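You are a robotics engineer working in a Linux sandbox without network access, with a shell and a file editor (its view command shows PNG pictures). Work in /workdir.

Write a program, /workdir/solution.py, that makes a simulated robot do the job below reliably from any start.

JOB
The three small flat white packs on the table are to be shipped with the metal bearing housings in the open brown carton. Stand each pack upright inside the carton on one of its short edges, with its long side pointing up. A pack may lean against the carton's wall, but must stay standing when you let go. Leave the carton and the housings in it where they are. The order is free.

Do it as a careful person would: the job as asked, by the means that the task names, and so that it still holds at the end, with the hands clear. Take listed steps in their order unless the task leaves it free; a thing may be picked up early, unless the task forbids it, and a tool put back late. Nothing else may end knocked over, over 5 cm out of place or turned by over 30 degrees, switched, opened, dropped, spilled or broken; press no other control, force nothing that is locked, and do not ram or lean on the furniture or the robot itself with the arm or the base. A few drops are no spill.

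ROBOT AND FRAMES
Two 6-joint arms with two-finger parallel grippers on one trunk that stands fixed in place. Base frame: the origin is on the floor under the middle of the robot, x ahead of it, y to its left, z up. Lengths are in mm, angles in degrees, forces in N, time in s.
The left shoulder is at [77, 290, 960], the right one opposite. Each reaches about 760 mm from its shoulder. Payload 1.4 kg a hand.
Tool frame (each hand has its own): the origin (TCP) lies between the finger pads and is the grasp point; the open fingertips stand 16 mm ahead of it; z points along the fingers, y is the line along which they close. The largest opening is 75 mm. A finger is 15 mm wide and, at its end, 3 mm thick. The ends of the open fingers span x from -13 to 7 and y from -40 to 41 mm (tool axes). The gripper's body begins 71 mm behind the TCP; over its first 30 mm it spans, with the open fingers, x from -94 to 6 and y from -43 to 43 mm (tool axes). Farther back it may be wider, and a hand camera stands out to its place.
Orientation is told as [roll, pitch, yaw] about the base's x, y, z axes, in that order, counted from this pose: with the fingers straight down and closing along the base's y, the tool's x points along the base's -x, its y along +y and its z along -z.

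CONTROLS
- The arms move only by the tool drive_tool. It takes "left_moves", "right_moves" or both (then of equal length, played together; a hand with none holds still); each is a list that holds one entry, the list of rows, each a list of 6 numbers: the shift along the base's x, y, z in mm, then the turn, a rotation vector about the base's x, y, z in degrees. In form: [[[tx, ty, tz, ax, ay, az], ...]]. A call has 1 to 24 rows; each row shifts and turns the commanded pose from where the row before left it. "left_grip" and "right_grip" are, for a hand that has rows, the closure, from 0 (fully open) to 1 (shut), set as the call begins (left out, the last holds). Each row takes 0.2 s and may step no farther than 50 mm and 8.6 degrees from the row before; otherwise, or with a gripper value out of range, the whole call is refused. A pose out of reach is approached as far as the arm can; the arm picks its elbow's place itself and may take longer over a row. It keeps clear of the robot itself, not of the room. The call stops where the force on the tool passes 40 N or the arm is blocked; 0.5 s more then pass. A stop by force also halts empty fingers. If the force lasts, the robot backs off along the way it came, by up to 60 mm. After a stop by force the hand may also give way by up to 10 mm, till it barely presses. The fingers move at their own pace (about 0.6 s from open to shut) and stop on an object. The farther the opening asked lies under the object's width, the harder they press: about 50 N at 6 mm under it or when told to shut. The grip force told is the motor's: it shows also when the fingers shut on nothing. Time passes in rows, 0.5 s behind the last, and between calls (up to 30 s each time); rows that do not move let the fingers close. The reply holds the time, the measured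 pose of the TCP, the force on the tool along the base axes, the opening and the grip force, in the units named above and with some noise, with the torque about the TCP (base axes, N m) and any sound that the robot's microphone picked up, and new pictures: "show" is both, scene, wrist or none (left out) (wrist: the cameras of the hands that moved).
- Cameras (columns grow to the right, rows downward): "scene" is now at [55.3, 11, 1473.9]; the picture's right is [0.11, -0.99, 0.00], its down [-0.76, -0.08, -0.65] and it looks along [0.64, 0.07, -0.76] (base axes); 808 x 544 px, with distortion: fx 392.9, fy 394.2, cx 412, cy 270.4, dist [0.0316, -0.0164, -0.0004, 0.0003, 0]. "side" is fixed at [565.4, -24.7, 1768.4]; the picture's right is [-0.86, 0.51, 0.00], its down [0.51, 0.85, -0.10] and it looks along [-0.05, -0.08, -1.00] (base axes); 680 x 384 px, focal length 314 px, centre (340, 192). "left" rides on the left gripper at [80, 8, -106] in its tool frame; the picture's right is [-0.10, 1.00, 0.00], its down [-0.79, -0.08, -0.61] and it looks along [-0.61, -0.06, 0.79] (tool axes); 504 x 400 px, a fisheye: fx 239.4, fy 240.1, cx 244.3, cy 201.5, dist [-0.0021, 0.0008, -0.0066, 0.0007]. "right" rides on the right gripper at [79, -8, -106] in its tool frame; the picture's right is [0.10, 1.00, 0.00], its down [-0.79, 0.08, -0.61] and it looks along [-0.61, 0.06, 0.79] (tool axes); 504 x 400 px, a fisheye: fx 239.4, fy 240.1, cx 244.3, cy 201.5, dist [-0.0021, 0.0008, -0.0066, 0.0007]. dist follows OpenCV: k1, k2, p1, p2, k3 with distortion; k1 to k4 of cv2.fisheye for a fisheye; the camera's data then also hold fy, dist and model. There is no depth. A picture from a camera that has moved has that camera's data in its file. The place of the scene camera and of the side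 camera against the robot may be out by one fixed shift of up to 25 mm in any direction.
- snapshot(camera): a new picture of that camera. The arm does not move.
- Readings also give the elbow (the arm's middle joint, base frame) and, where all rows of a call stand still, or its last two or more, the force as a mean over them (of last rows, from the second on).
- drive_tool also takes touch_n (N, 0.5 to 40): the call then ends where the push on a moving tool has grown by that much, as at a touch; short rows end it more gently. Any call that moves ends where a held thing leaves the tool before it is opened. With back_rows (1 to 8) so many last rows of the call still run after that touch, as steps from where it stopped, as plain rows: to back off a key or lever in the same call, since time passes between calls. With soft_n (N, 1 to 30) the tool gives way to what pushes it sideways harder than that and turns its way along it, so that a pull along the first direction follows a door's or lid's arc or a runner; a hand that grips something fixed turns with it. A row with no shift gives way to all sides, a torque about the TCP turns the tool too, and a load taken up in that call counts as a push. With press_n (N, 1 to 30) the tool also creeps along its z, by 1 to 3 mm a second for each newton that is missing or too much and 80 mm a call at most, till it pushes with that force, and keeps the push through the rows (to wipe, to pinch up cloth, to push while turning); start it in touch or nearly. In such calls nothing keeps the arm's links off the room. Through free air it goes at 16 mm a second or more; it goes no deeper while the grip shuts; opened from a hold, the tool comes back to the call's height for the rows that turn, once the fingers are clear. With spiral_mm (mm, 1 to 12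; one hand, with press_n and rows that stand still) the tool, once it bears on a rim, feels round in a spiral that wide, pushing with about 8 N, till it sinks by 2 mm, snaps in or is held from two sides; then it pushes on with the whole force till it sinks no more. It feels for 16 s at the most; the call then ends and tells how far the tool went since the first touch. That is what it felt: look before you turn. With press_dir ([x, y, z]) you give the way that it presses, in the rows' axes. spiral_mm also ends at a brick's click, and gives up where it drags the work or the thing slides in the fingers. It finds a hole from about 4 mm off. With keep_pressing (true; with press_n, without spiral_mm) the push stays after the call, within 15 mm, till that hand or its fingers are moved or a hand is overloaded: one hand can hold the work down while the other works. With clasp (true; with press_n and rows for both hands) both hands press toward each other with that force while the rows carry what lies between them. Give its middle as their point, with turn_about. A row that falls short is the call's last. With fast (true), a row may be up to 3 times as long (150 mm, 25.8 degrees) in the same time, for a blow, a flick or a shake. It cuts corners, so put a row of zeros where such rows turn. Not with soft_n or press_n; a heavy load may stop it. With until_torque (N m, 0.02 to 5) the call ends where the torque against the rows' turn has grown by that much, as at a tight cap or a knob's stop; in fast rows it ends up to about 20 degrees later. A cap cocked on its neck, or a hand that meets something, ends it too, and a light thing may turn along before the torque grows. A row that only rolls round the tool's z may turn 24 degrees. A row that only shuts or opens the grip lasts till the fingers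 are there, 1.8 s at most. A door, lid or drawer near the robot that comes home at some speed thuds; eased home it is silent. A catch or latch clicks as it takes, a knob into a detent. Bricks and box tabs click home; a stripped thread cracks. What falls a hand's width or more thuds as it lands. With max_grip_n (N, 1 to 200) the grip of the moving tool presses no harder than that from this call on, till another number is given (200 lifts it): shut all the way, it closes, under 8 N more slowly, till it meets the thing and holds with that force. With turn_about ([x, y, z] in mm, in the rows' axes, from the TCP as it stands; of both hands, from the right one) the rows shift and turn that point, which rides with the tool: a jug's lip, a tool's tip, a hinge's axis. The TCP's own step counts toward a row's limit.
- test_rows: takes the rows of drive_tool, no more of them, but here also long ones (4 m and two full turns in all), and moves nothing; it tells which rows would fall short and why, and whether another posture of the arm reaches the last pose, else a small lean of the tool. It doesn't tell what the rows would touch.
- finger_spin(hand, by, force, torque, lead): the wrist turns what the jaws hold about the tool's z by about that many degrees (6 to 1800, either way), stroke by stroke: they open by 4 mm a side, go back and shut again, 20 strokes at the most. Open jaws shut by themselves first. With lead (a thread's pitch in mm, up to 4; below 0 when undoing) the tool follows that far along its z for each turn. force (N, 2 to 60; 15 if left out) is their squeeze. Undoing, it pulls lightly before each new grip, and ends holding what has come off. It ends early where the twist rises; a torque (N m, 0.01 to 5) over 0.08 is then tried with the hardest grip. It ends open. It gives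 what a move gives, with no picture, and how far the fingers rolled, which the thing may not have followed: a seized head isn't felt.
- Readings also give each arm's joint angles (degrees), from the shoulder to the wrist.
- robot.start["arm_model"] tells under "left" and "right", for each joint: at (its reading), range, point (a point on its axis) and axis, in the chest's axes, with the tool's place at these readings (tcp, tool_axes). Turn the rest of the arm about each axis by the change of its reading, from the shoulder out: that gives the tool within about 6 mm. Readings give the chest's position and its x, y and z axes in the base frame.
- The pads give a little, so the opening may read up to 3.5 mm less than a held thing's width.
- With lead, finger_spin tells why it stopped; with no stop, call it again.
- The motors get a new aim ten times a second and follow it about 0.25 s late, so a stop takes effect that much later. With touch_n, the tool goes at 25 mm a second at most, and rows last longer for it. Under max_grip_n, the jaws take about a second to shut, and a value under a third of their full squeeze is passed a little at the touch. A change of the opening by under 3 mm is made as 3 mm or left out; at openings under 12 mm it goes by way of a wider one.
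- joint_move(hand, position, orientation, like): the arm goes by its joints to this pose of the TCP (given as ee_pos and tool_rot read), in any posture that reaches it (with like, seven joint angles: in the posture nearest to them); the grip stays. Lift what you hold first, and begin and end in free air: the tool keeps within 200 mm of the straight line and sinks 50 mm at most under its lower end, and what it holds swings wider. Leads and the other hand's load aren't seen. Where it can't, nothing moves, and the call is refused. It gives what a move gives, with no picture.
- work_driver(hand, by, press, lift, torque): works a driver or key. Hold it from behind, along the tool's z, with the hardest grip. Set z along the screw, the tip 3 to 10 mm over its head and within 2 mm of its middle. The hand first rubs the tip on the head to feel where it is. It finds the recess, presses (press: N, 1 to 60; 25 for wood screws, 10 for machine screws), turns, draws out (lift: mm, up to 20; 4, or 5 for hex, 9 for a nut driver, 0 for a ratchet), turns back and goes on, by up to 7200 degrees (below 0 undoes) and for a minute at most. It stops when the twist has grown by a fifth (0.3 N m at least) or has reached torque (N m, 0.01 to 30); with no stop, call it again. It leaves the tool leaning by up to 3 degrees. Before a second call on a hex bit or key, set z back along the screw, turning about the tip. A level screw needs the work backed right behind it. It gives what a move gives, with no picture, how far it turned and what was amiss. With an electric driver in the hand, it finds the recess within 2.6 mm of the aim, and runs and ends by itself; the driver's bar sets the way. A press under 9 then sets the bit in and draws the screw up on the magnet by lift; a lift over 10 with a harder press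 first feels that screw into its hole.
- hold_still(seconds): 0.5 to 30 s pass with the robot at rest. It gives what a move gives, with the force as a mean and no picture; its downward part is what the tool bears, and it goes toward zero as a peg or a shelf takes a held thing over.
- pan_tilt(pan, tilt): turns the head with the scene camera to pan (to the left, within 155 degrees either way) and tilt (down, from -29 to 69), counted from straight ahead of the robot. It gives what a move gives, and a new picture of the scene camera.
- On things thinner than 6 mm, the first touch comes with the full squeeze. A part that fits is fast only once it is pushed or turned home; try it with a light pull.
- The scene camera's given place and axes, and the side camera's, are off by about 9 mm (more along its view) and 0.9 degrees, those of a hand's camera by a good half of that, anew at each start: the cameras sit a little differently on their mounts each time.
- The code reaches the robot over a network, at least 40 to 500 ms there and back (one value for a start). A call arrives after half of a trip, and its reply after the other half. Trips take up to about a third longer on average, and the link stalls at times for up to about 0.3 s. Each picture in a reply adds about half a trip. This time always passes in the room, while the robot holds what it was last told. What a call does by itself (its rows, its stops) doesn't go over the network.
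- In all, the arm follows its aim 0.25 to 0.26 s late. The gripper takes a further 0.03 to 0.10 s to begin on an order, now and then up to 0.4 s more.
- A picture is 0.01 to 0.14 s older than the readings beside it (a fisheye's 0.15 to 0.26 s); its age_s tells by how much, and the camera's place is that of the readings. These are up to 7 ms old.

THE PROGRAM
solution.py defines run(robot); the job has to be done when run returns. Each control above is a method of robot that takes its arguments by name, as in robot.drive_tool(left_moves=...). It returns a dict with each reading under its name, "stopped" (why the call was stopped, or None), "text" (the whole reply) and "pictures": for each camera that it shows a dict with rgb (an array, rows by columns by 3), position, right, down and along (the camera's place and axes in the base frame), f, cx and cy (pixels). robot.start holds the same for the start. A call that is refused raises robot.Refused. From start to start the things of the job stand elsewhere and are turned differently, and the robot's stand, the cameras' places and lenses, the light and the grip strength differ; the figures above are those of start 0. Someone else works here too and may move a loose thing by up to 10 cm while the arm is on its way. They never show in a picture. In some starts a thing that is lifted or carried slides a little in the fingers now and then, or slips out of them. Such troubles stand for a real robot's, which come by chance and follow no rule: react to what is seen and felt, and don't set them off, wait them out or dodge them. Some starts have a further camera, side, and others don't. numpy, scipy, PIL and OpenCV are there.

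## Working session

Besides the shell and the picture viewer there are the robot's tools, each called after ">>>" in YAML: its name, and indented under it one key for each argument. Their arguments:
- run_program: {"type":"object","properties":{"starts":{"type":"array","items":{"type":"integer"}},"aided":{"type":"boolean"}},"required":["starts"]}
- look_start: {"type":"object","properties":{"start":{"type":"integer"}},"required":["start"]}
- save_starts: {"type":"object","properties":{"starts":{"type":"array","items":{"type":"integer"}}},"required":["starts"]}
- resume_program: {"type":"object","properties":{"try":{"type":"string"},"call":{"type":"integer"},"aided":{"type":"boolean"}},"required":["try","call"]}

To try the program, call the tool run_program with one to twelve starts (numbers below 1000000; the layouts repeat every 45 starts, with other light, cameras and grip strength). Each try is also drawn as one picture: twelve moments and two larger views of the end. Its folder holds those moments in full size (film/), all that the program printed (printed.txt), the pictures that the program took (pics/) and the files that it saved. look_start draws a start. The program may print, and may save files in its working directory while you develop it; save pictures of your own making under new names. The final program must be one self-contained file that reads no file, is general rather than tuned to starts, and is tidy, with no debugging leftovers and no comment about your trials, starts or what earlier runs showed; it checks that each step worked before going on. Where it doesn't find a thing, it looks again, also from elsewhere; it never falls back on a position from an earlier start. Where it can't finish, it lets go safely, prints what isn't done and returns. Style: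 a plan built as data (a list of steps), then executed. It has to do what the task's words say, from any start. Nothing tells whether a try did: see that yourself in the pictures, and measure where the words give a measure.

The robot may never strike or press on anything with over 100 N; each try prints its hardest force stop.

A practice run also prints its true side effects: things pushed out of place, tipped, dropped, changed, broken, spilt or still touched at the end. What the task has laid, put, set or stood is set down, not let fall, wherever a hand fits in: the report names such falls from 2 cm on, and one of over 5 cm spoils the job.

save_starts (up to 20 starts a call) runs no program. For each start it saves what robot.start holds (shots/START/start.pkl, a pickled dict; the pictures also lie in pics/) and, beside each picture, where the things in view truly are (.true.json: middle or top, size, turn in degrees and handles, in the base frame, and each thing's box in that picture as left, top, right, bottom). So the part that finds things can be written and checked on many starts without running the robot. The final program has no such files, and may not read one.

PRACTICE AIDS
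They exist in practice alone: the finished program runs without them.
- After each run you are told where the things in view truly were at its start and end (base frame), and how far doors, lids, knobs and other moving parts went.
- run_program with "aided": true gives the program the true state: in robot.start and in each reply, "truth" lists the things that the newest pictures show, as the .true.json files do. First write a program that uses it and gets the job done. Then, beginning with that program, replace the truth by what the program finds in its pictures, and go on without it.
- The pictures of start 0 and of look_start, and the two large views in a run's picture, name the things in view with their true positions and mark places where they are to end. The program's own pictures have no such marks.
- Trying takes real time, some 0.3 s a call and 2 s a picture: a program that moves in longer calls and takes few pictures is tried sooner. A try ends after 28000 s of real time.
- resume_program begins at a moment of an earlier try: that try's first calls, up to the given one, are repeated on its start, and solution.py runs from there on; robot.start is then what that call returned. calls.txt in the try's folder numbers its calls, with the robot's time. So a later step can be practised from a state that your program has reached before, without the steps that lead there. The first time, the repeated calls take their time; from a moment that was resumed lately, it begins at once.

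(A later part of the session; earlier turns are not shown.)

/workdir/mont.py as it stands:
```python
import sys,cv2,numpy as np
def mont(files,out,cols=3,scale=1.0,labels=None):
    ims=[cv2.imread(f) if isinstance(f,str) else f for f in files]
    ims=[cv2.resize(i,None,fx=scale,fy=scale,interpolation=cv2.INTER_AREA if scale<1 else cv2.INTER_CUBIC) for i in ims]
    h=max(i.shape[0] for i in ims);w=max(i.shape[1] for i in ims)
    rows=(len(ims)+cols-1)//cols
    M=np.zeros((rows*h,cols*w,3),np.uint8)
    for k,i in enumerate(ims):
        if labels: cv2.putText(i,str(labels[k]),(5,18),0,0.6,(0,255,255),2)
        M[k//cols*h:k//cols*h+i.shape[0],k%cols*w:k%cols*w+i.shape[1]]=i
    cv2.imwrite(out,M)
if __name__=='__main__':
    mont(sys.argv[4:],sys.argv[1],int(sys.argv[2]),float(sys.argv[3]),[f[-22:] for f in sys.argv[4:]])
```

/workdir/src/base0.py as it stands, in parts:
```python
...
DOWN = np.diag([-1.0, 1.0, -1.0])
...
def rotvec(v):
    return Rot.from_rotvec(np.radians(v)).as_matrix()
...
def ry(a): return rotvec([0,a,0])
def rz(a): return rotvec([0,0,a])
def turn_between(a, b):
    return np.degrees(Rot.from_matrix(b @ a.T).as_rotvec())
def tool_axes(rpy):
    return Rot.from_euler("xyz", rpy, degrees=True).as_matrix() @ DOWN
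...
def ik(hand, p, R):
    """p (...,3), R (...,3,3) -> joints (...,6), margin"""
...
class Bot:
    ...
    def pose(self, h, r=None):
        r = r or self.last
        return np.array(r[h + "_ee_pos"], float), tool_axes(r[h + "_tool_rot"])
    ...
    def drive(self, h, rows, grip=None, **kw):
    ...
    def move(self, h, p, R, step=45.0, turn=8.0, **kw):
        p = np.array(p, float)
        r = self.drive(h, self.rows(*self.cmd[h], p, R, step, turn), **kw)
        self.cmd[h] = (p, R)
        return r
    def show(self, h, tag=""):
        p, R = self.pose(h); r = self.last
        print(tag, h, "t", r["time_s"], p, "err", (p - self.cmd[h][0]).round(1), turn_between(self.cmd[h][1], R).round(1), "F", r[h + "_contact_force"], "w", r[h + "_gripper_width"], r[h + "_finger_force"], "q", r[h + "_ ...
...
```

>>> run_program:
  starts: [0]
  aided: true

```text
start 0: the program ran to its end; ended at 16 s after 9 calls; force stops 0; side effects: none; picture: runs/005_start0/film.png
truly, at the start (base frame, mm): blister pack middle [652.0, -214.0, 758.0], turned 4.0 degrees; housing carton top [642.0, -32.0, 753.0], turned -19.0 degrees; blister pack middle [695.0, 150.0, 758.0], turned -123.0 degrees; blister pack middle [659.0, 248.0, 758.0], turned -69.0 degrees; bearing in the bearing housing middle [591.0, 15.0, 776.0], slid to 0.0 (shut 0.0, open 7.0); roll of hazard tape middle [541.0, 325.0, 774.0], turned -90.0 degrees; bearing in the bearing housing middle [569.0, -33.0, 776.0], slid to 0.0 (shut 0.0, open 7.0); bearing housing middle [591.0, 15.0, 763.0], turned -19.0 degrees; bearing housing middle [569.0, -33.0, 763.0], turned -21.0 degrees; open carton middle [642.0, -32.0, 806.0], turned -19.0 degrees; bearing in the bearing housing middle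 [648.0, -5.0, 776.0], slid to 0.0 (shut 0.0, open 7.0); bearing housing middle [648.0, -5.0, 763.0], turned -19.0 degrees; bearing in the bearing housing middle [636.0, -59.0, 776.0], slid to 0.0 (shut 0.0, open 7.0); bearing housing middle [636.0, -59.0, 763.0], turned -19.0 degrees
truly, at the end (base frame, mm): blister pack middle [652.0, -214.0, 758.0], turned 4.0 degrees; housing carton top [642.0, -32.0, 753.0], turned -19.0 degrees; blister pack middle [695.0, 150.0, 758.0], turned -123.0 degrees; blister pack middle [659.0, 248.0, 758.0], turned -69.0 degrees
truly, parts that move: bearing in the bearing housing slides from 0 (shut) to 7 (open) mm: 0 at the start, 0 to 0 on the way, 0 at the end
, 30.4]
left_elbow: [137.0, 254.8, 1215.0]
right_ee_pos: [338.7, -507.8, 944.8]
right_tool_rot: [-0.9, -0.1, -0.2]
right_contact_force: [0.5, -0.2, 0.6]
right_moment: [0.04, -0.01, 0.0]
right_gripper_width: 75.0
right_finger_force: 0.1
right_joint angles: [-32.5, 24.6, 0.0, 82.5, 72.3, 90.7, -32.3]
right_elbow: [169.9, -370.1, 1200.0]
chest position: [0.1, 0.2, 959.9]
chest axes: [[1.0, 0.0, 0.0], [0.0, 1.0, 0.0], [0.0, 0.0, 1.0]]
head pan, tilt: [0.0, 44.9]
0 left t 4.4 [ 299.1  -76.2 1255. ] err [-0.9  3.8  5. ] [-0.3 -0.7  0.5] F [0.0, -0.3, 3.0] w 75.0 0.1 q [38.0, 0.4, 0.0, 89.4, -0.3, 38.5, 44.7]
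0 left t 5.5 [ 298.3  -76.6 1255.1] err [-1.7  3.4  5.1] [-0.3 -0.7  0.4] F [-0.6, -0.1, 0.5] w 49.0 0.1 q [38.1, 0.3, 0.0, 89.4, -0.2, 38.5, 44.6]
1 left t 7.3 [ 297.8  -79.2 1254.3] err [-2.2  0.8  4.3] [-0.3 -0.8 -0.1] F [4.2, -2.6, 4.1] w 75.0 0.2 q [37.0, 1.9, 0.0, 95.1, -7.6, 37.0, 89.6]
1 left t 8.4 [ 298.3  -79.2 1252.1] err [-1.7  0.8  2.1] [-0.2 -0.4 -0.1] F [-0.6, -0.7, 2.1] w 49.0 0.0 q [37.0, 2.0, 0.0, 95.5, -7.9, 36.9, 89.9]
3 left t 11.6 [ 301.9  -80.9 1249.4] err [ 1.9 -0.9 -0.6] [-0.1  0.5 -0. ] F [3.5, -3.2, 4.1] w 75.0 0.1 q [41.5, -2.8, 0.0, 90.6, 2.0, 41.5, 0.6]
3 left t 12.7 [ 302.1  -81.  1249.2] err [ 2.1 -1.  -0.8] [-0.1  0.2 -0.1] F [2.4, -1.9, 2.6] w 49.0 0.0 q [41.5, -2.8, 0.0, 90.6, 2.0, 41.5, 0.3]
4 left t 14.5 [ 302.2  -80.8 1246.3] err [ 2.2 -0.8 -3.7] [0.3 0.8 0. ] F [-0.1, 0.7, 0.3] w 75.0 0.1 q [45.5, -8.3, 0.0, 98.7, 0.1, 45.5, -44.6]
4 left t 15.6 [ 302.1  -80.7 1246.3] err [ 2.1 -0.7 -3.7] [ 0.4  0.6 -0. ] F [2.8, -2.0, 2.0] w 49.0 0.1 q [45.5, -8.3, 0.0, 98.8, 0.1, 45.5, -44.8]
time_s: 15.6
left_ee_pos: [302.1, -80.7, 1246.3]
left_tool_rot: [89.4, -45.6, -179.6]
left_contact_force: [2.8, -2.0, 2.0]
left_mean force: [2.94, -1.99, 2.89]
left_moment: [0.06, 0.08, 0.0]
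left_gripper_width: 49.0
left_finger_force: 0.1
left_joint angles: [45.5, -8.3, 0.0, 98.8, 0.1, 45.5, -44.8]
left_elbow: [47.1, 313.1, 1221.1]
right_ee_pos: [338.7, -507.9, 944.8]
right_tool_rot: [-0.9, -0.1, -0.2]
right_contact_force: [0.4, -0.2, 0.2]
right_mean force: [-0.09, -0.17, 0.02]
right_moment: [-0.01, 0.05, -0.02]
right_gripper_width: 75.0
right_finger_force: 0.1
right_joint angles: [-32.5, 24.6, 0.0, 82.5, 72.3, 90.7, -32.3]
right_elbow: [170.0, -370.0, 1200.1]
left joints allow a turn about the tool's z of: [70.0, -160.0]
chest position: [0.1, 0.2, 959.9]
chest axes: [[1.0, 0.0, 0.0], [0.0, 1.0, 0.0], [0.0, 0.0, 1.0]]
head pan, tilt: [0.0, 44.9]
```

```bash
cd /workdir; ls runs/005_start0 runs/005_start0/pics runs/005_start0/film; cat runs/005_start0/calls.txt | cut -c1-200; python3 mont.py v/a.png 2 1.0 runs/005_start0/pics/00{2,4,6,8}_scene.png
```

```text
runs/005_start0:
calls.txt
film
film.png
log.pkl
pics
printed.txt
solution.py

runs/005_start0/film:
00_0s.png
01_1s.png
02_4s.png
03_5s.png
04_7s.png
05_8s.png
06_8s.png
07_12s.png
08_13s.png
09_15s.png
10_16s.png
11_16s.png

runs/005_start0/pics:
000_left.json
000_left.png
000_right.json
000_right.png
000_scene.json
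000_scene.png
000_side.json
000_side.png
001_scene.json
001_scene.png
002_left.json
002_left.png
002_scene.json
002_scene.png
003_left.json
003_left.png
003_scene.json
003_scene.png
004_left.json
004_left.png
004_scene.json
004_scene.png
005_left.json
005_left.png
005_scene.json
005_scene.png
006_left.json
006_left.png
006_scene.json
006_scene.png
007_left.json
007_left.png
007_scene.json
007_scene.png
008_left.json
008_left.png
008_scene.json
008_scene.png
009_left.json
009_left.png
009_scene.json
009_scene.png
1 1.1 s pan_tilt
2 4.4 s drive_tool
3 5.5 s drive_tool
4 7.3 s drive_tool
5 8.4 s drive_tool
6 11.6 s drive_tool
7 12.7 s drive_tool
8 14.5 s drive_tool
9 15.6 s drive_tool
```

View /workdir/runs/005_start0/film.png

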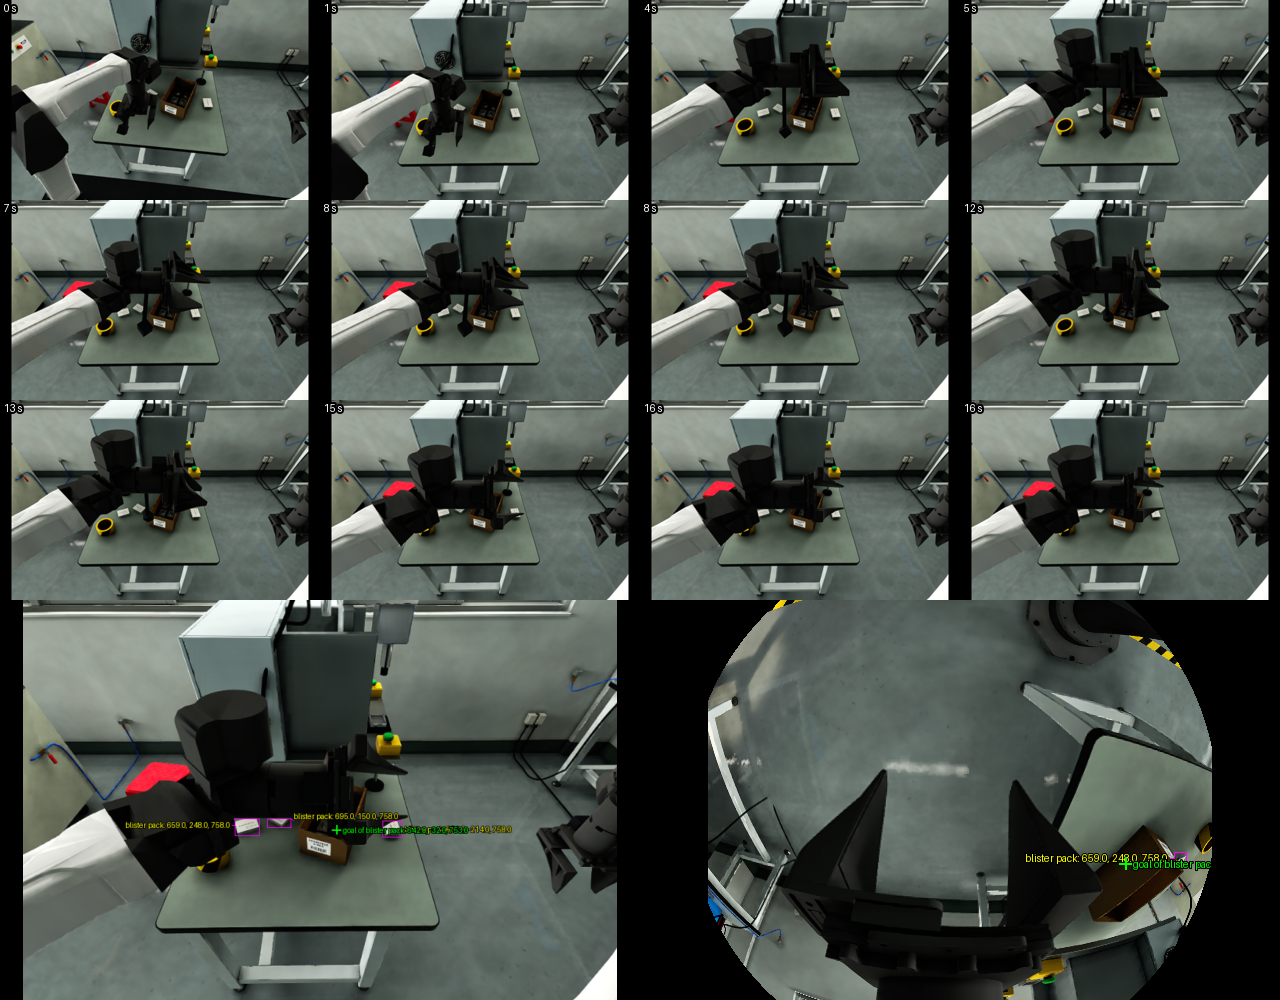

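View /workdir/v/a.png

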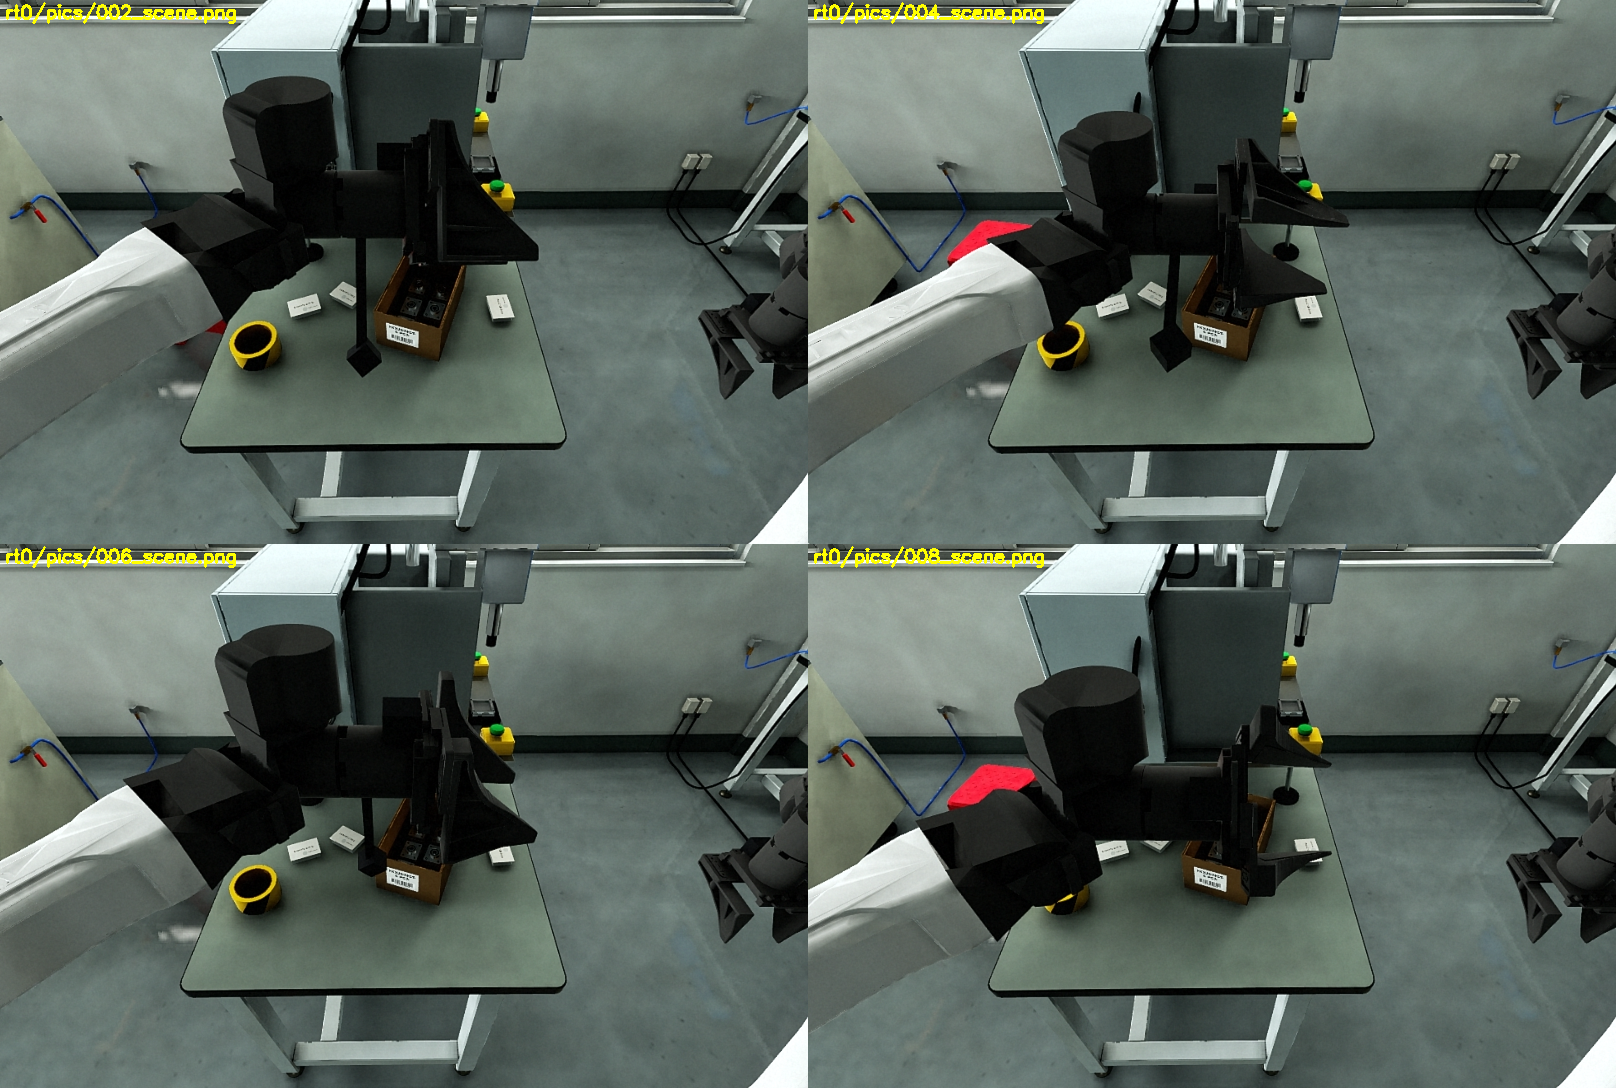

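```bash
cd /workdir; cat >> src/base0.py <<'E'
class Cam:
    def __init__(self, pic):
        self.rgb = pic.get("rgb")
        self.p = np.array(pic["position"], float)
        self.R = np.column_stack([pic["right"], pic["down"], pic["along"]]).astype(float)
        u, _, vt = np.linalg.svd(self.R); self.R = u @ vt
        self.f = np.array([pic["f"], pic.get("fy", pic["f"])], float)
        self.c = np.array([pic["cx"], pic["cy"]], float)
        self.k = np.array(pic.get("dist", np.zeros(5)), float)
        self.fisheye = pic.get("model") == "fisheye"
    def local(self, P):
        k = self.k
        if self.fisheye:
            r = np.hypot(P[..., 0], P[..., 1]) + 1e-9
            t = np.arctan2(r, P[..., 2]); t2 = t * t
            d = t * (1 + t2 * (k[0] + t2 * (k[1] + t2 * (k[2] + t2 * k[3])))) / r
            return P[..., :2] * d[..., None] * self.f + self.c
        x, y = P[..., 0] / P[..., 2], P[..., 1] / P[..., 2]
        r2 = x * x + y * y
        g = 1 + r2 * (k[0] + r2 * (k[1] + r2 * k[4]))
        return np.stack([x * g + 2 * k[2] * x * y + k[3] * (r2 + 2 * x * x), y * g + k[2] * (r2 + 2 * y * y) + 2 * k[3] * x * y], -1) * self.f + self.c
    def project(self, P):
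        return self.local((np.asarray(P, float) - self.p) @ self.R)
E
cat > g1.py <<'E'
import sys;sys.path.insert(0,'src')
from base0 import *
import pickle
from mont import mont
log=pickle.load(open('runs/005_start0/log.pkl','rb'))
def ortho(r,plane,val,ar,br,sc=3):
    cam=Cam(r['pictures']['scene']);p=np.array(r['left_ee_pos']);R=tool_axes(r['left_tool_rot'])
    A,B=np.meshgrid(np.arange(ar[0],ar[1],1/sc),np.arange(br[0],br[1],1/sc))
    P=np.stack([B,B*0+val,A],-1) if plane=='y' else np.stack([B*0+val,B,A],-1)
    uv=cam.project(P@R.T+p).astype(np.float32)
    im=cv2.remap(cam.rgb[...,::-1],uv[...,0],uv[...,1],cv2.INTER_CUBIC)
    im=(255*(im/255.)**0.5).astype(np.uint8).copy()
    for a in range(ar[0],ar[1],20):
        x=int((a-ar[0])*sc);cv2.line(im,(x,0),(x,im.shape[0]),(0,200,200) if a else (0,0,255),1);cv2.putText(im,str(a),(x,12),0,0.4,(0,255,255))
    for a in range(br[0],br[1],20):
        x=int((a-br[0])*sc);cv2.line(im,(0,x),(im.shape[1],x),(0,200,200) if a else (0,0,255),1);cv2.putText(im,str(a),(0,x),0,0.4,(0,255,255))
    print((cam.p-p)@R)
    return im
mont([ortho(log[0],'y',0,(-240,40),(-140,120)),ortho(log[0],'y',-38,(-240,40),(-140,120)),ortho(log[6],'x',0,(-240,40),(-100,100)),ortho(log[7],'x',0,(-240,40),(-100,100))],'v/a.png',2)
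E
python3 g1.py
```

```text
[   1.94513438 -328.2777179   -77.21169847]
[   1.94513438 -328.2777179   -77.21169847]
[-336.32628661   -7.77069161  -82.40955825]
[-336.27937486   -6.6685378   -82.30821739]
```

View /workdir/v/a.png

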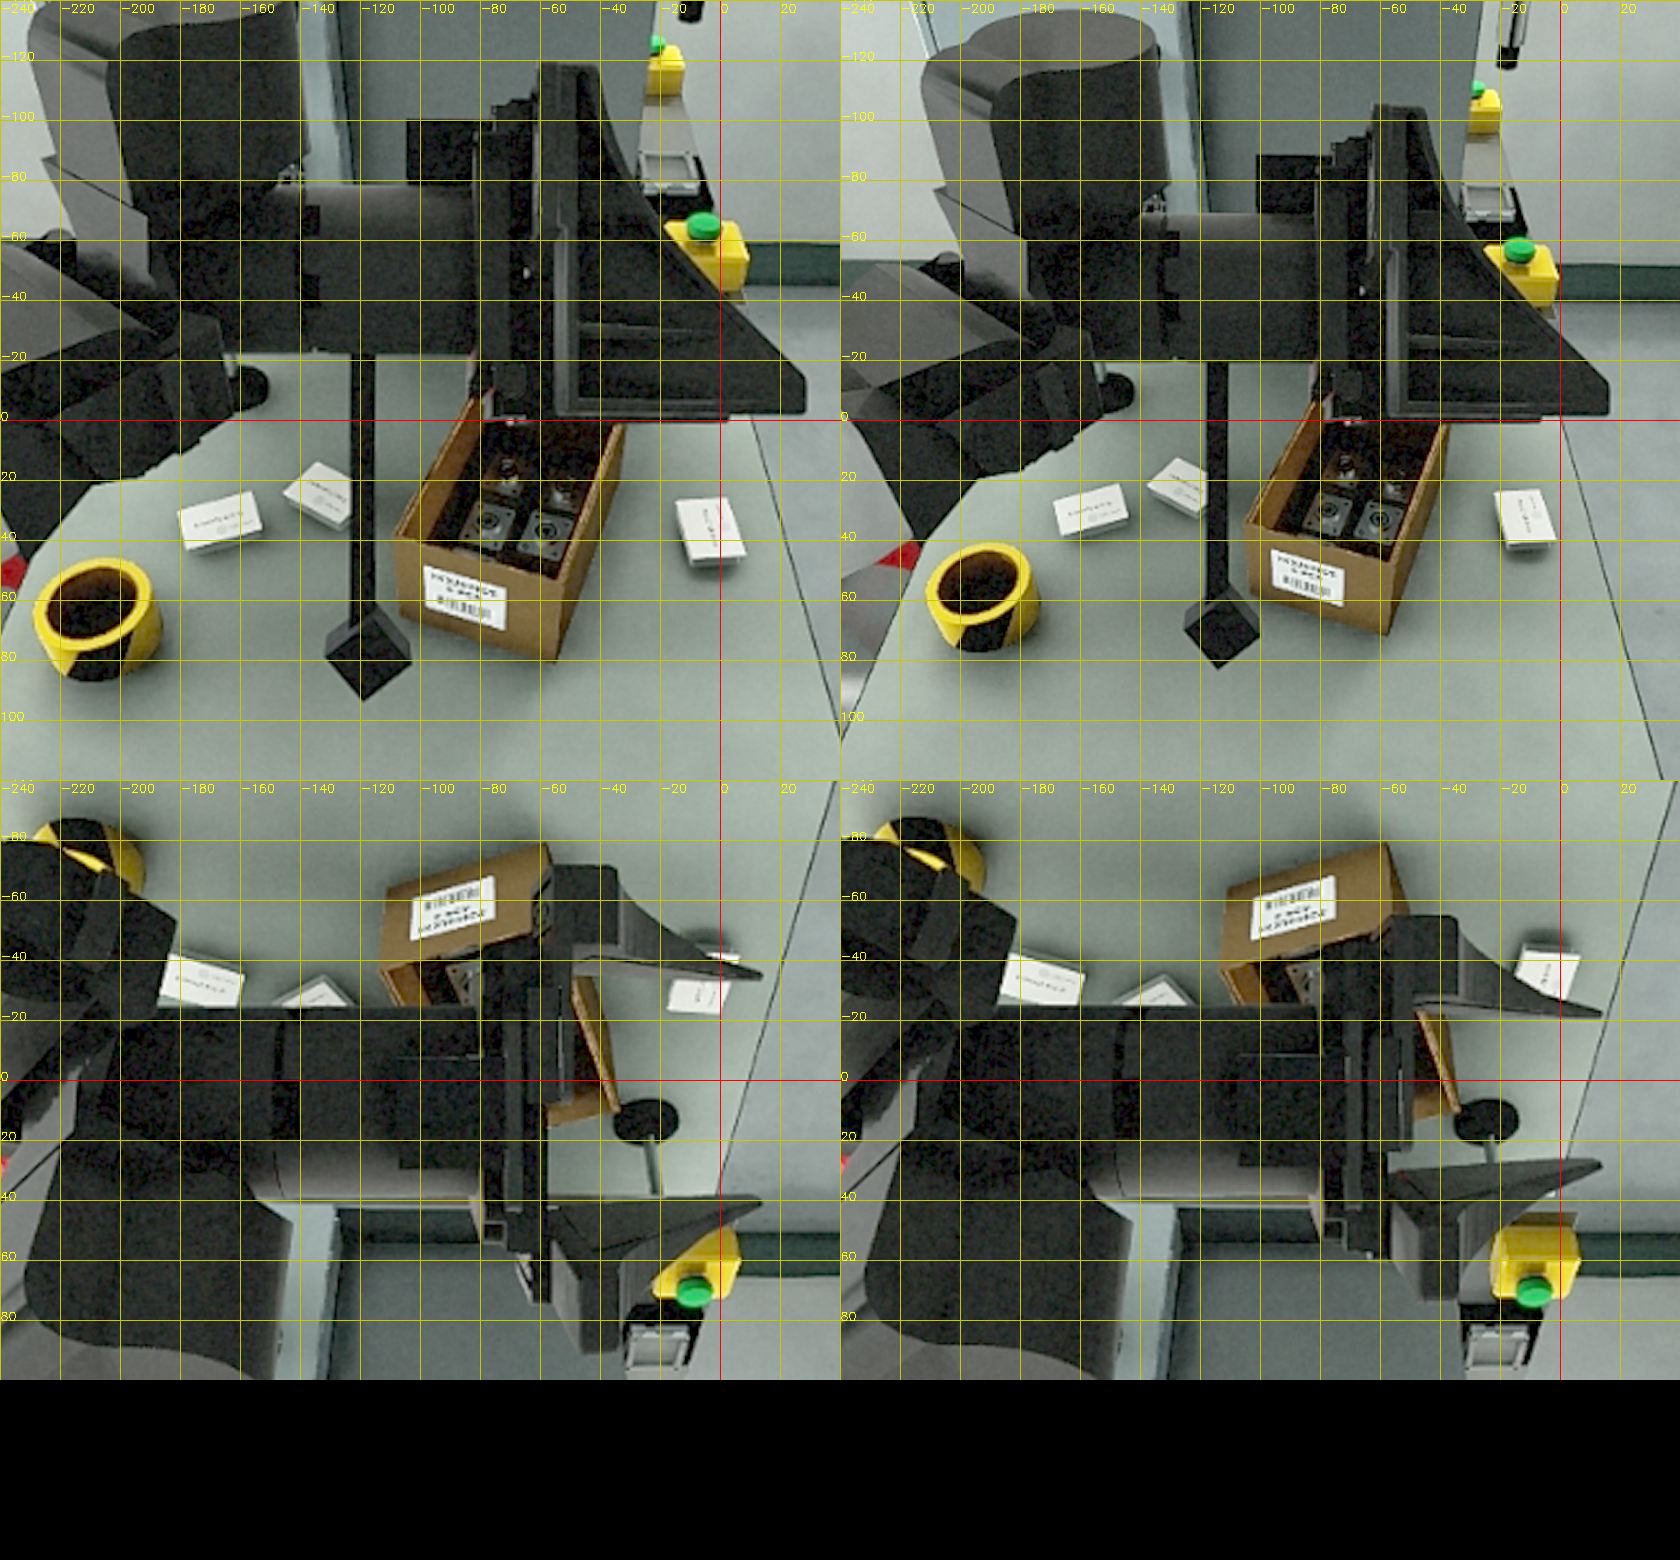

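```bash
cd /workdir; cat > exp/common.py <<'E'
import pickle
np.set_printoptions(precision=1,suppress=True,linewidth=200)
LOG=[]
def things(r,name):
    t=r['truth']
    t=t['things'] if isinstance(t,dict) and 'things' in t else t
    return [x for x in t if x['name']==name]
def settle(b,h,p,R,n=3,**kw):
    p=np.array(p,float)
    b.move(h,p,R,**{k:v for k,v in kw.items() if k!='show'})
    for i in range(n):
        q,S=b.pose(h); e=p-q; t=turn_between(S,R)
        print('   settle',e,t)
        if np.linalg.norm(e)<1 and np.linalg.norm(t)<0.7: break
        c,C=b.cmd[h]
        b.move(h,c+0.8*e,rotvec(0.8*t)@C)
def shift(b,h,d,**kw):
    c,C=b.cmd[h]; return b.move(h,c+np.array(d,float),C,**kw)
def snap(b,h,tag=''):
    r=b.robot.snapshot(camera=h); LOG.append((tag,r,b.last)); 
    b.show(h,tag)
    if 'truth' in r:
        p=b.pose(h)[0]
        ps=things(r,'blister pack')
        if ps: print('     pack',{k:v for k,v in min(ps,key=lambda t:np.linalg.norm(np.array(t['centre'])-p)).items() if k not in('name','size')})
    return r
def tilted(az,al):
    return rz(az)@ry(-al)@DOWN
def dump(): pickle.dump(LOG,open('log.pkl','wb'))
E
cat > exp/e2.py <<'E'
def run(robot):
    b = Bot(robot); h='left'
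    print(type(robot.start['truth']))
    b.move(h,(288,170,1040),DOWN); shift(b,'right',(-30,-200,60))
    for k,(p,R) in enumerate([((520,-50,930),tilted(-30,30)),((500,-40,900),tilted(-25,25)),((480,-30,900),tilted(-18,0)@rz(90))]):
        print(ik(h,p,R))
        b.move(h,p,R); snap(b,h,'carton%d'%k)
    R=tilted(-2,35); u=rz(-2)@[1,0,0]
    g=np.array([481,139,758.])-u*27-R[:,2]*8
    b.move(h,g+[0,0,150],R); snap(b,h,'over')
    settle(b,h,g-R[:,2]*50,R); snap(b,h,'pre')
    settle(b,h,g+[0,0,4],R); snap(b,h,'at')
    b.drive(h,[[0]*6]*6,grip=1,max_grip_n=5); snap(b,h,'grip5'); print(b.last['text'])
    shift(b,h,(0,0,75),step=10); snap(b,h,'lift')
    for f in (3,2,1):
        b.drive(h,[[0]*6]*6,grip=1,max_grip_n=f); snap(b,h,'grip%d'%f)
    b.last=robot.hold_still(seconds=5); snap(b,h,'wait')
    shift(b,h,(0,0,-75),step=10); snap(b,h,'down')
    b.drive(h,[[0]*6]*3,grip=0); shift(b,h,(0,0,75)); snap(b,h,'up')
    dump()
E
cat src/base0.py exp/common.py exp/e2.py > solution.py
```

```text
(no output)
```

>>> run_program:
  starts: [8]
  aided: true

```text
start 8: the program ran to its end; ended at 54 s after 37 calls; force stops 1, the hardest at 44 N; side effects: none; picture: runs/006_start8/film.png
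truly, at the start (base frame, mm): blister pack middle [473.0, -223.0, 758.0], turned -61.0 degrees; housing carton top [466.0, -30.0, 753.0], turned -18.0 degrees; blister pack middle [643.0, 218.0, 758.0], turned 25.0 degrees; blister pack middle [481.0, 139.0, 758.0], turned 178.0 degrees; bearing in the bearing housing middle [393.0, -32.0, 776.0], slid to 0.0 (shut 0.0, open 7.0); bearing in the bearing housing middle [460.0, -57.0, 776.0], slid to 0.0 (shut 0.0, open 7.0); bearing housing middle [393.0, -32.0, 763.0], turned -20.0 degrees; open carton middle [466.0, -30.0, 806.0], turned -18.0 degrees; bearing housing middle [460.0, -57.0, 763.0], turned -18.0 degrees; bearing in the bearing housing middle [517.0, -77.0, 776.0], slid to 0.0 (shut 0.0, open 7.0); bearing in the bearing housing middle [414.0, 16.0, 776.0], slid to 0.0 (shut 0.0, open 7.0); bearing housing middle [517.0, -77.0, 763.0], turned -17.0 degrees; bearing in the bearing housing middle [471.0, -3.0, 776.0], slid to 0.0 (shut 0.0, open 7.0); bearing housing middle [414.0, 16.0, 763.0], turned -18.0 degrees; bearing housing middle [471.0, -3.0, 763.0], turned -18.0 degrees; bearing in the bearing housing middle [536.0, -21.0, 776.0], slid to 0.0 (shut 0.0, open 7.0)
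truly, at the end (base frame, mm): blister pack middle [473.0, -223.0, 758.0], turned -61.0 degrees; housing carton top [466.0, -30.0, 753.0], turned -18.0 degrees; blister pack middle [643.0, 218.0, 758.0], turned 25.0 degrees; blister pack middle [532.0, 157.0, 758.0], turned 179.0 degrees; bearing in the bearing housing middle [414.0, 16.0, 776.0], slid to 0.0 (shut 0.0, open 7.0); bearing housing middle [414.0, 16.0, 763.0], turned -18.0 degrees; bearing in the bearing housing middle [471.0, -3.0, 776.0], slid to 0.0 (shut 0.0, open 7.0); bearing housing middle [471.0, -3.0, 763.0], turned -18.0 degrees; open carton middle [466.0, -30.0, 806.0], turned -18.0 degrees; bearing in the bearing housing middle [393.0, -32.0, 776.0], slid to 0.0 (shut 0.0, open 7.0); bearing housing middle [393.0, -32.0, 763.0], turned -20.0 degrees; bearing in the bearing housing middle [536.0, -21.0, 776.0], slid to 0.0 (shut 0.0, open 7.0); roll of hazard tape middle [485.0, 325.0, 774.0], turned -90.0 degrees; bearing housing middle [536.0, -21.0, 763.0], turned -19.0 degrees; bearing in the bearing housing middle [460.0, -57.0, 776.0], slid to 0.0 (shut 0.0, open 7.0); bearing housing middle [460.0, -57.0, 763.0], turned -18.0 degrees
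truly, parts that move: bearing in the bearing housing slides from 0 (shut) to 7 (open) mm: 0 at the start, 0 to 0 on the way, 0 at the end
371.0, 1002.0]
right_tool_rot: [0.0, 0.4, -0.2]
right_contact_force: [-0.6, -0.1, -0.1]
right_mean force: [0.77, 0.12, -1.2]
right_moment: [-0.02, -0.02, 0.01]
right_gripper_width: 75.0
right_finger_force: 0.0
right_joint angles: [-12.9, 10.8, 0.0, 87.9, 81.7, 90.0, -12.6]
right_elbow: [128.1, -315.0, 1219.2]
left joints allow a turn about the tool's z of: [140.0, -100.0]
chest position: [-0.0, 0.0, 960.2]
chest axes: [[1.0, 0.0, 0.0002], [0.0, 1.0, 0.0], [-0.0002, 0.0, 1.0]]
head pan, tilt: [8.7, 62.2]
stops so far: 1, the hardest at 44 N
stopped in row 1 (left hand): the force on the tool passed its limit at 44 N (the readings are from after the stop); the commanded pose is now the measured one
lift left t 30.5 [433.  136.8 833.4] err [-27.2 -17.5   0.4] [-23.9  -6.8  57.8] F [0.5, -0.2, -2.2] w 57.8 0.0 q [26.0, 21.7, 0.0, 116.5, 12.7, 101.3, 21.0]
     pack {'centre': [532.0, 157.0, 758.0], 'yaw': 179.0, 'tilt': 0, 'foot_top_z': [750.0, 766.0]}
grip3 left t 36.3 [433.9 138.5 836.2] err [-26.3 -15.8   3.2] [-23.9  -6.9  57.8] F [-0.9, -0.9, -0.9] w 0.0 0.0 q [25.8, 21.3, 0.0, 116.2, 13.3, 101.4, 20.7]
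     pack {'centre': [532.0, 157.0, 758.0], 'yaw': 179.0, 'tilt': 0, 'foot_top_z': [750.0, 766.0]}
grip2 left t 38.7 [434.  138.5 836.3] err [-26.2 -15.8   3.3] [-23.9  -6.9  57.8] F [0.3, -0.4, -0.1] w 0.0 0.1 q [25.8, 21.3, 0.0, 116.2, 13.3, 101.4, 20.7]
     pack {'centre': [532.0, 157.0, 758.0], 'yaw': 179.0, 'tilt': 0, 'foot_top_z': [750.0, 766.0]}
grip1 left t 41.0 [434.2 138.5 836.4] err [-26.  -15.8   3.4] [-23.9  -6.9  57.8] F [-0.5, 0.1, -2.5] w 0.0 0.1 q [25.8, 21.3, 0.0, 116.1, 13.3, 101.4, 20.7]
     pack {'centre': [532.0, 157.0, 758.0], 'yaw': 179.0, 'tilt': 0, 'foot_top_z': [750.0, 766.0]}
wait left t 47.2 [434.4 138.6 836.7] err [-25.8 -15.7   3.7] [-23.9  -6.9  57.8] F [0.2, -1.4, -0.7] w 0.0 0.0 q [25.8, 21.3, 0.0, 116.1, 13.3, 101.4, 20.7]
     pack {'centre': [532.0, 157.0, 758.0], 'yaw': 179.0, 'tilt': 0, 'foot_top_z': [750.0, 766.0]}
down left t 50.0 [438.7 135.1 770.9] err [-21.5 -19.2  12.9] [-24.8  -7.6  57.6] F [0.2, -0.8, 2.4] w 0.0 0.1 q [26.0, 31.3, 0.0, 120.2, -1.9, 101.4, 20.8]
     pack {'centre': [532.0, 157.0, 758.0], 'yaw': 179.0, 'tilt': 0, 'foot_top_z': [750.0, 766.0]}
up left t 53.3 [435.  136.9 834.9] err [-25.2 -17.4   1.9] [-23.8  -6.9  57.7] F [0.1, 0.4, -3.1] w 74.7 0.1 q [26.0, 21.8, 0.0, 115.9, 13.0, 101.6, 20.8]
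     pack {'centre': [532.0, 157.0, 758.0], 'yaw': 179.0, 'tilt': 0, 'foot_top_z': [750.0, 766.0]}
```

```bash
cd /workdir; grep -v -E '^(left|right|chest|head|time)' runs/006_start8/printed.txt | cut -c1-220 | head -40; ls runs/006_start8/pics | grep png | tr '\n' ' '; cat > gam.py <<'E'
import sys,cv2,numpy as np
from mont import mont
out,cols,sc,g=sys.argv[1],int(sys.argv[2]),float(sys.argv[3]),float(sys.argv[4])
mont([(255*(cv2.imread(f)/255.)**g).astype(np.uint8) for f in sys.argv[5:]],out,cols,sc,[f.split('/')[-1][:-4] for f in sys.argv[5:]])
E
python3 gam.py v/a.png 3 1.25 0.6 $(ls runs/006_start8/pics/*left.png | sed -n 2,7p)
```

```text
<class 'list'>
(array([37.9, 67.2, 13.8, 69.3, 93.9,  6.8]), np.float64(-0.3724228540716581))
carton0 left t 5.1 [519.8 -47.9 925.2] err [-0.2  2.1 -4.8] [-0.3 -0.3  0.5] F [-8.8, 6.8, -1.8] w 75.0 0.1 q [37.7, 60.5, 0.0, 28.4, 60.9, 94.0, 7.2]
     pack {'centre': [473.0, -223.0, 758.0], 'yaw': -61.0, 'tilt': 0, 'foot_top_z': [750.0, 766.0]}
(array([38.4, 59.4, 34.7, 61.5, 95.6, 12.2]), np.float64(4.3093523183407285))
carton1 left t 6.4 [499.  -38.5 883.8] err [ -1.    1.5 -16.2] [ 0.4  0.4 -0.1] F [9.0, -6.7, 0.3] w 75.0 0.0 q [38.4, 58.6, 0.0, 39.9, 57.7, 95.6, 12.0]
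     pack {'centre': [481.0, 139.0, 758.0], 'yaw': 178.0, 'tilt': 0, 'foot_top_z': [750.0, 766.0]}
(array([ 42.5,  71.2,  13.8,  95. ,  90. , -65.5]), np.float64(-22.19572649740087))
carton2 left t 8.2 [495.5 -33.8 897.1] err [15.5 -3.8 -2.9] [-20.2  -8.9  63.7] F [-3.0, 2.2, 0.0] w 75.0 0.0 q [38.4, 67.3, 0.0, 19.1, 72.8, 91.5, -5.5]
     pack {'centre': [481.0, 139.0, 758.0], 'yaw': 178.0, 'tilt': 0, 'foot_top_z': [750.0, 766.0]}
over left t 12.2 [465.7 131.1 903.5] err [ 16.3  -9.  -11.1] [-25.3 -14.6  59. ] F [5.7, -5.3, -0.2] w 75.0 0.1 q [30.5, 16.0, 0.0, 112.0, 23.0, 125.3, 88.3]
     pack {'centre': [481.0, 139.0, 758.0], 'yaw': 178.0, 'tilt': 0, 'foot_top_z': [750.0, 766.0]}
   settle [-15.2   3.7   4.7] [ 25.9  14.9 -59.4]
   settle [ 1.2  1.3 10.9] [  4.    3.1 -12.2]
   settle [0.1 0.2 2.3] [ 1.1  0.3 -2.5]
pre left t 18.3 [420.  141.8 804.2] err [ 10.4  -3.5 -15.7] [-24.9 -14.5  59.8] F [1.1, -1.3, -4.0] w 75.0 0.0 q [27.6, 22.1, 0.0, 126.1, -0.4, 104.6, 21.7]
     pack {'centre': [532.0, 157.0, 758.0], 'yaw': 179.0, 'tilt': 0, 'foot_top_z': [750.0, 766.0]}
   settle [ -5.3  -5.  -12.3] [ 19.1  17.2 -57.7]
   settle [ 6.7 11.4 -1.5] [  6.   -2.1 -13.6]
   settle [12.  11.3  0.7] [ 2.3 -3.6 -2.4]
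at left t 25.6 [436.2 130.  767.5] err [-24.  -24.3   9.5] [-25.4  -6.8  57.8] F [-19.3, -6.2, 32.5] w 74.5 0.1 q [26.5, 31.9, 0.0, 120.2, -2.2, 101.0, 21.8]
     pack {'centre': [532.0, 157.0, 758.0], 'yaw': 179.0, 'tilt': 0, 'foot_top_z': [750.0, 766.0]}
stopped stopped in row 1 (left hand): the force on the tool passed its limit at 44 N (the readings are from after the stop); the commanded pose is now the measured one
grip5 left t 27.7 [429.2 137.4 767.9] err [-31.  -16.9   9.9] [-23.2  -6.1  58. ] F [-1.8, -0.7, 4.0] w 57.8 0.1 q [26.2, 31.1, 0.0, 120.5, 0.2, 101.4, 21.2]
     pack {'centre': [532.0, 157.0, 758.0], 'yaw': 179.0, 'tilt': 0, 'foot_top_z': [750.0, 766.0]}
stops so far: 1, the hardest at 44 N
stopped in row 1 (left hand): the force on the tool passed its limit at 44 N (the readings are from after the stop); the commanded pose is now the measured one
lift left t 30.5 [433.  136.8 833.4] err [-27.2 -17.5   0.4] [-23.9  -6.8  57.8] F [0.5, -0.2, -2.2] w 57.8 0.0 q [26.0, 21.7, 0.0, 116.5, 12.7, 101.3, 21.0]
     pack {'centre': [532.0, 157.0, 758.0], 'yaw': 179.0, 'tilt': 0, 'foot_top_z': [750.0, 766.0]}
grip3 left t 36.3 [433.9 138.5 836.2] err [-26.3 -15.8   3.2] [-23.9  -6.9  57.8] F [-0.9, -0.9, -0.9] w 0.0 0.0 q [25.8, 21.3, 0.0, 116.2, 13.3, 101.4, 20.7]
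     pack {'centre': [532.0, 157.0, 758.0], 'yaw': 179.0, 'tilt': 0, 'foot_top_z': [750.0, 766.0]}
grip2 left t 38.7 [434.  138.5 836.3] err [-26.2 -15.8   3.3] [-23.9  -6.9  57.8] F [0.3, -0.4, -0.1] w 0.0 0.1 q [25.8, 21.3, 0.0, 116.2, 13.3, 101.4, 20.7]
     pack {'centre': [532.0, 157.0, 758.0], 'yaw': 179.0, 'tilt': 0, 'foot_top_z': [750.0, 766.0]}
grip1 left t 41.0 [434.2 138.5 836.4] err [-26.  -15.8   3.4] [-23.9  -6.9  57.8] F [-0.5, 0.1, -2.5] w 0.0 0.1 q [25.8, 21.3, 0.0, 116.1, 13.3, 101.4, 20.7]
     pack {'centre': [532.0, 157.0, 758.0], 'yaw': 179.0, 'tilt': 0, 'foot_top_z': [750.0, 766.0]}
wait left t 47.2 [434.4 138.6 836.7] err [-25.8 -15.7   3.7] [-23.9  -6.9  57.8] F [0.2, -1.4, -0.7] w 0.0 0.0 q [25.8, 21.3, 0.0, 116.1, 13.3, 101.4, 20.7]
     pack {'centre': [532.0, 157.0, 758.0], 'yaw': 179.0, 'tilt': 0, 'foot_top_z': [750.0, 766.0]}
down left t 50.0 [438.7 135.1 770.9] err [-21.5 -19.2  12.9] [-24.8  -7.6  57.6] F [0.2, -0.8, 2.4] w 0.0 0.1 q [26.0, 31.3, 0.0, 120.2, -1.9, 101.4, 20.8]
     pack {'centre': [532.0, 157.0, 758.0], 'yaw': 179.0, 'tilt': 0, 'foot_top_z': [750.0, 766.0]}
up left t 53.3 [435.  136.9 834.9] err [-25.2 -17.4   1.9] [-23.8  -6.9  57.7] F [0.1, 0.4, -3.1] w 74.7 0.1 q [26.0, 21.8, 0.0, 115.9, 13.0, 101.6, 20.8]
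000_left.png 000_right.png 000_scene.png 000_side.png 005_left.png 007_left.png 009_left.png 012_left.png 018_left.png 024_left.png 026_left.png 029_left.png 032_left.png 034_left.png 036_left.png 039_left.png 041_left.png 045_left.png 
```

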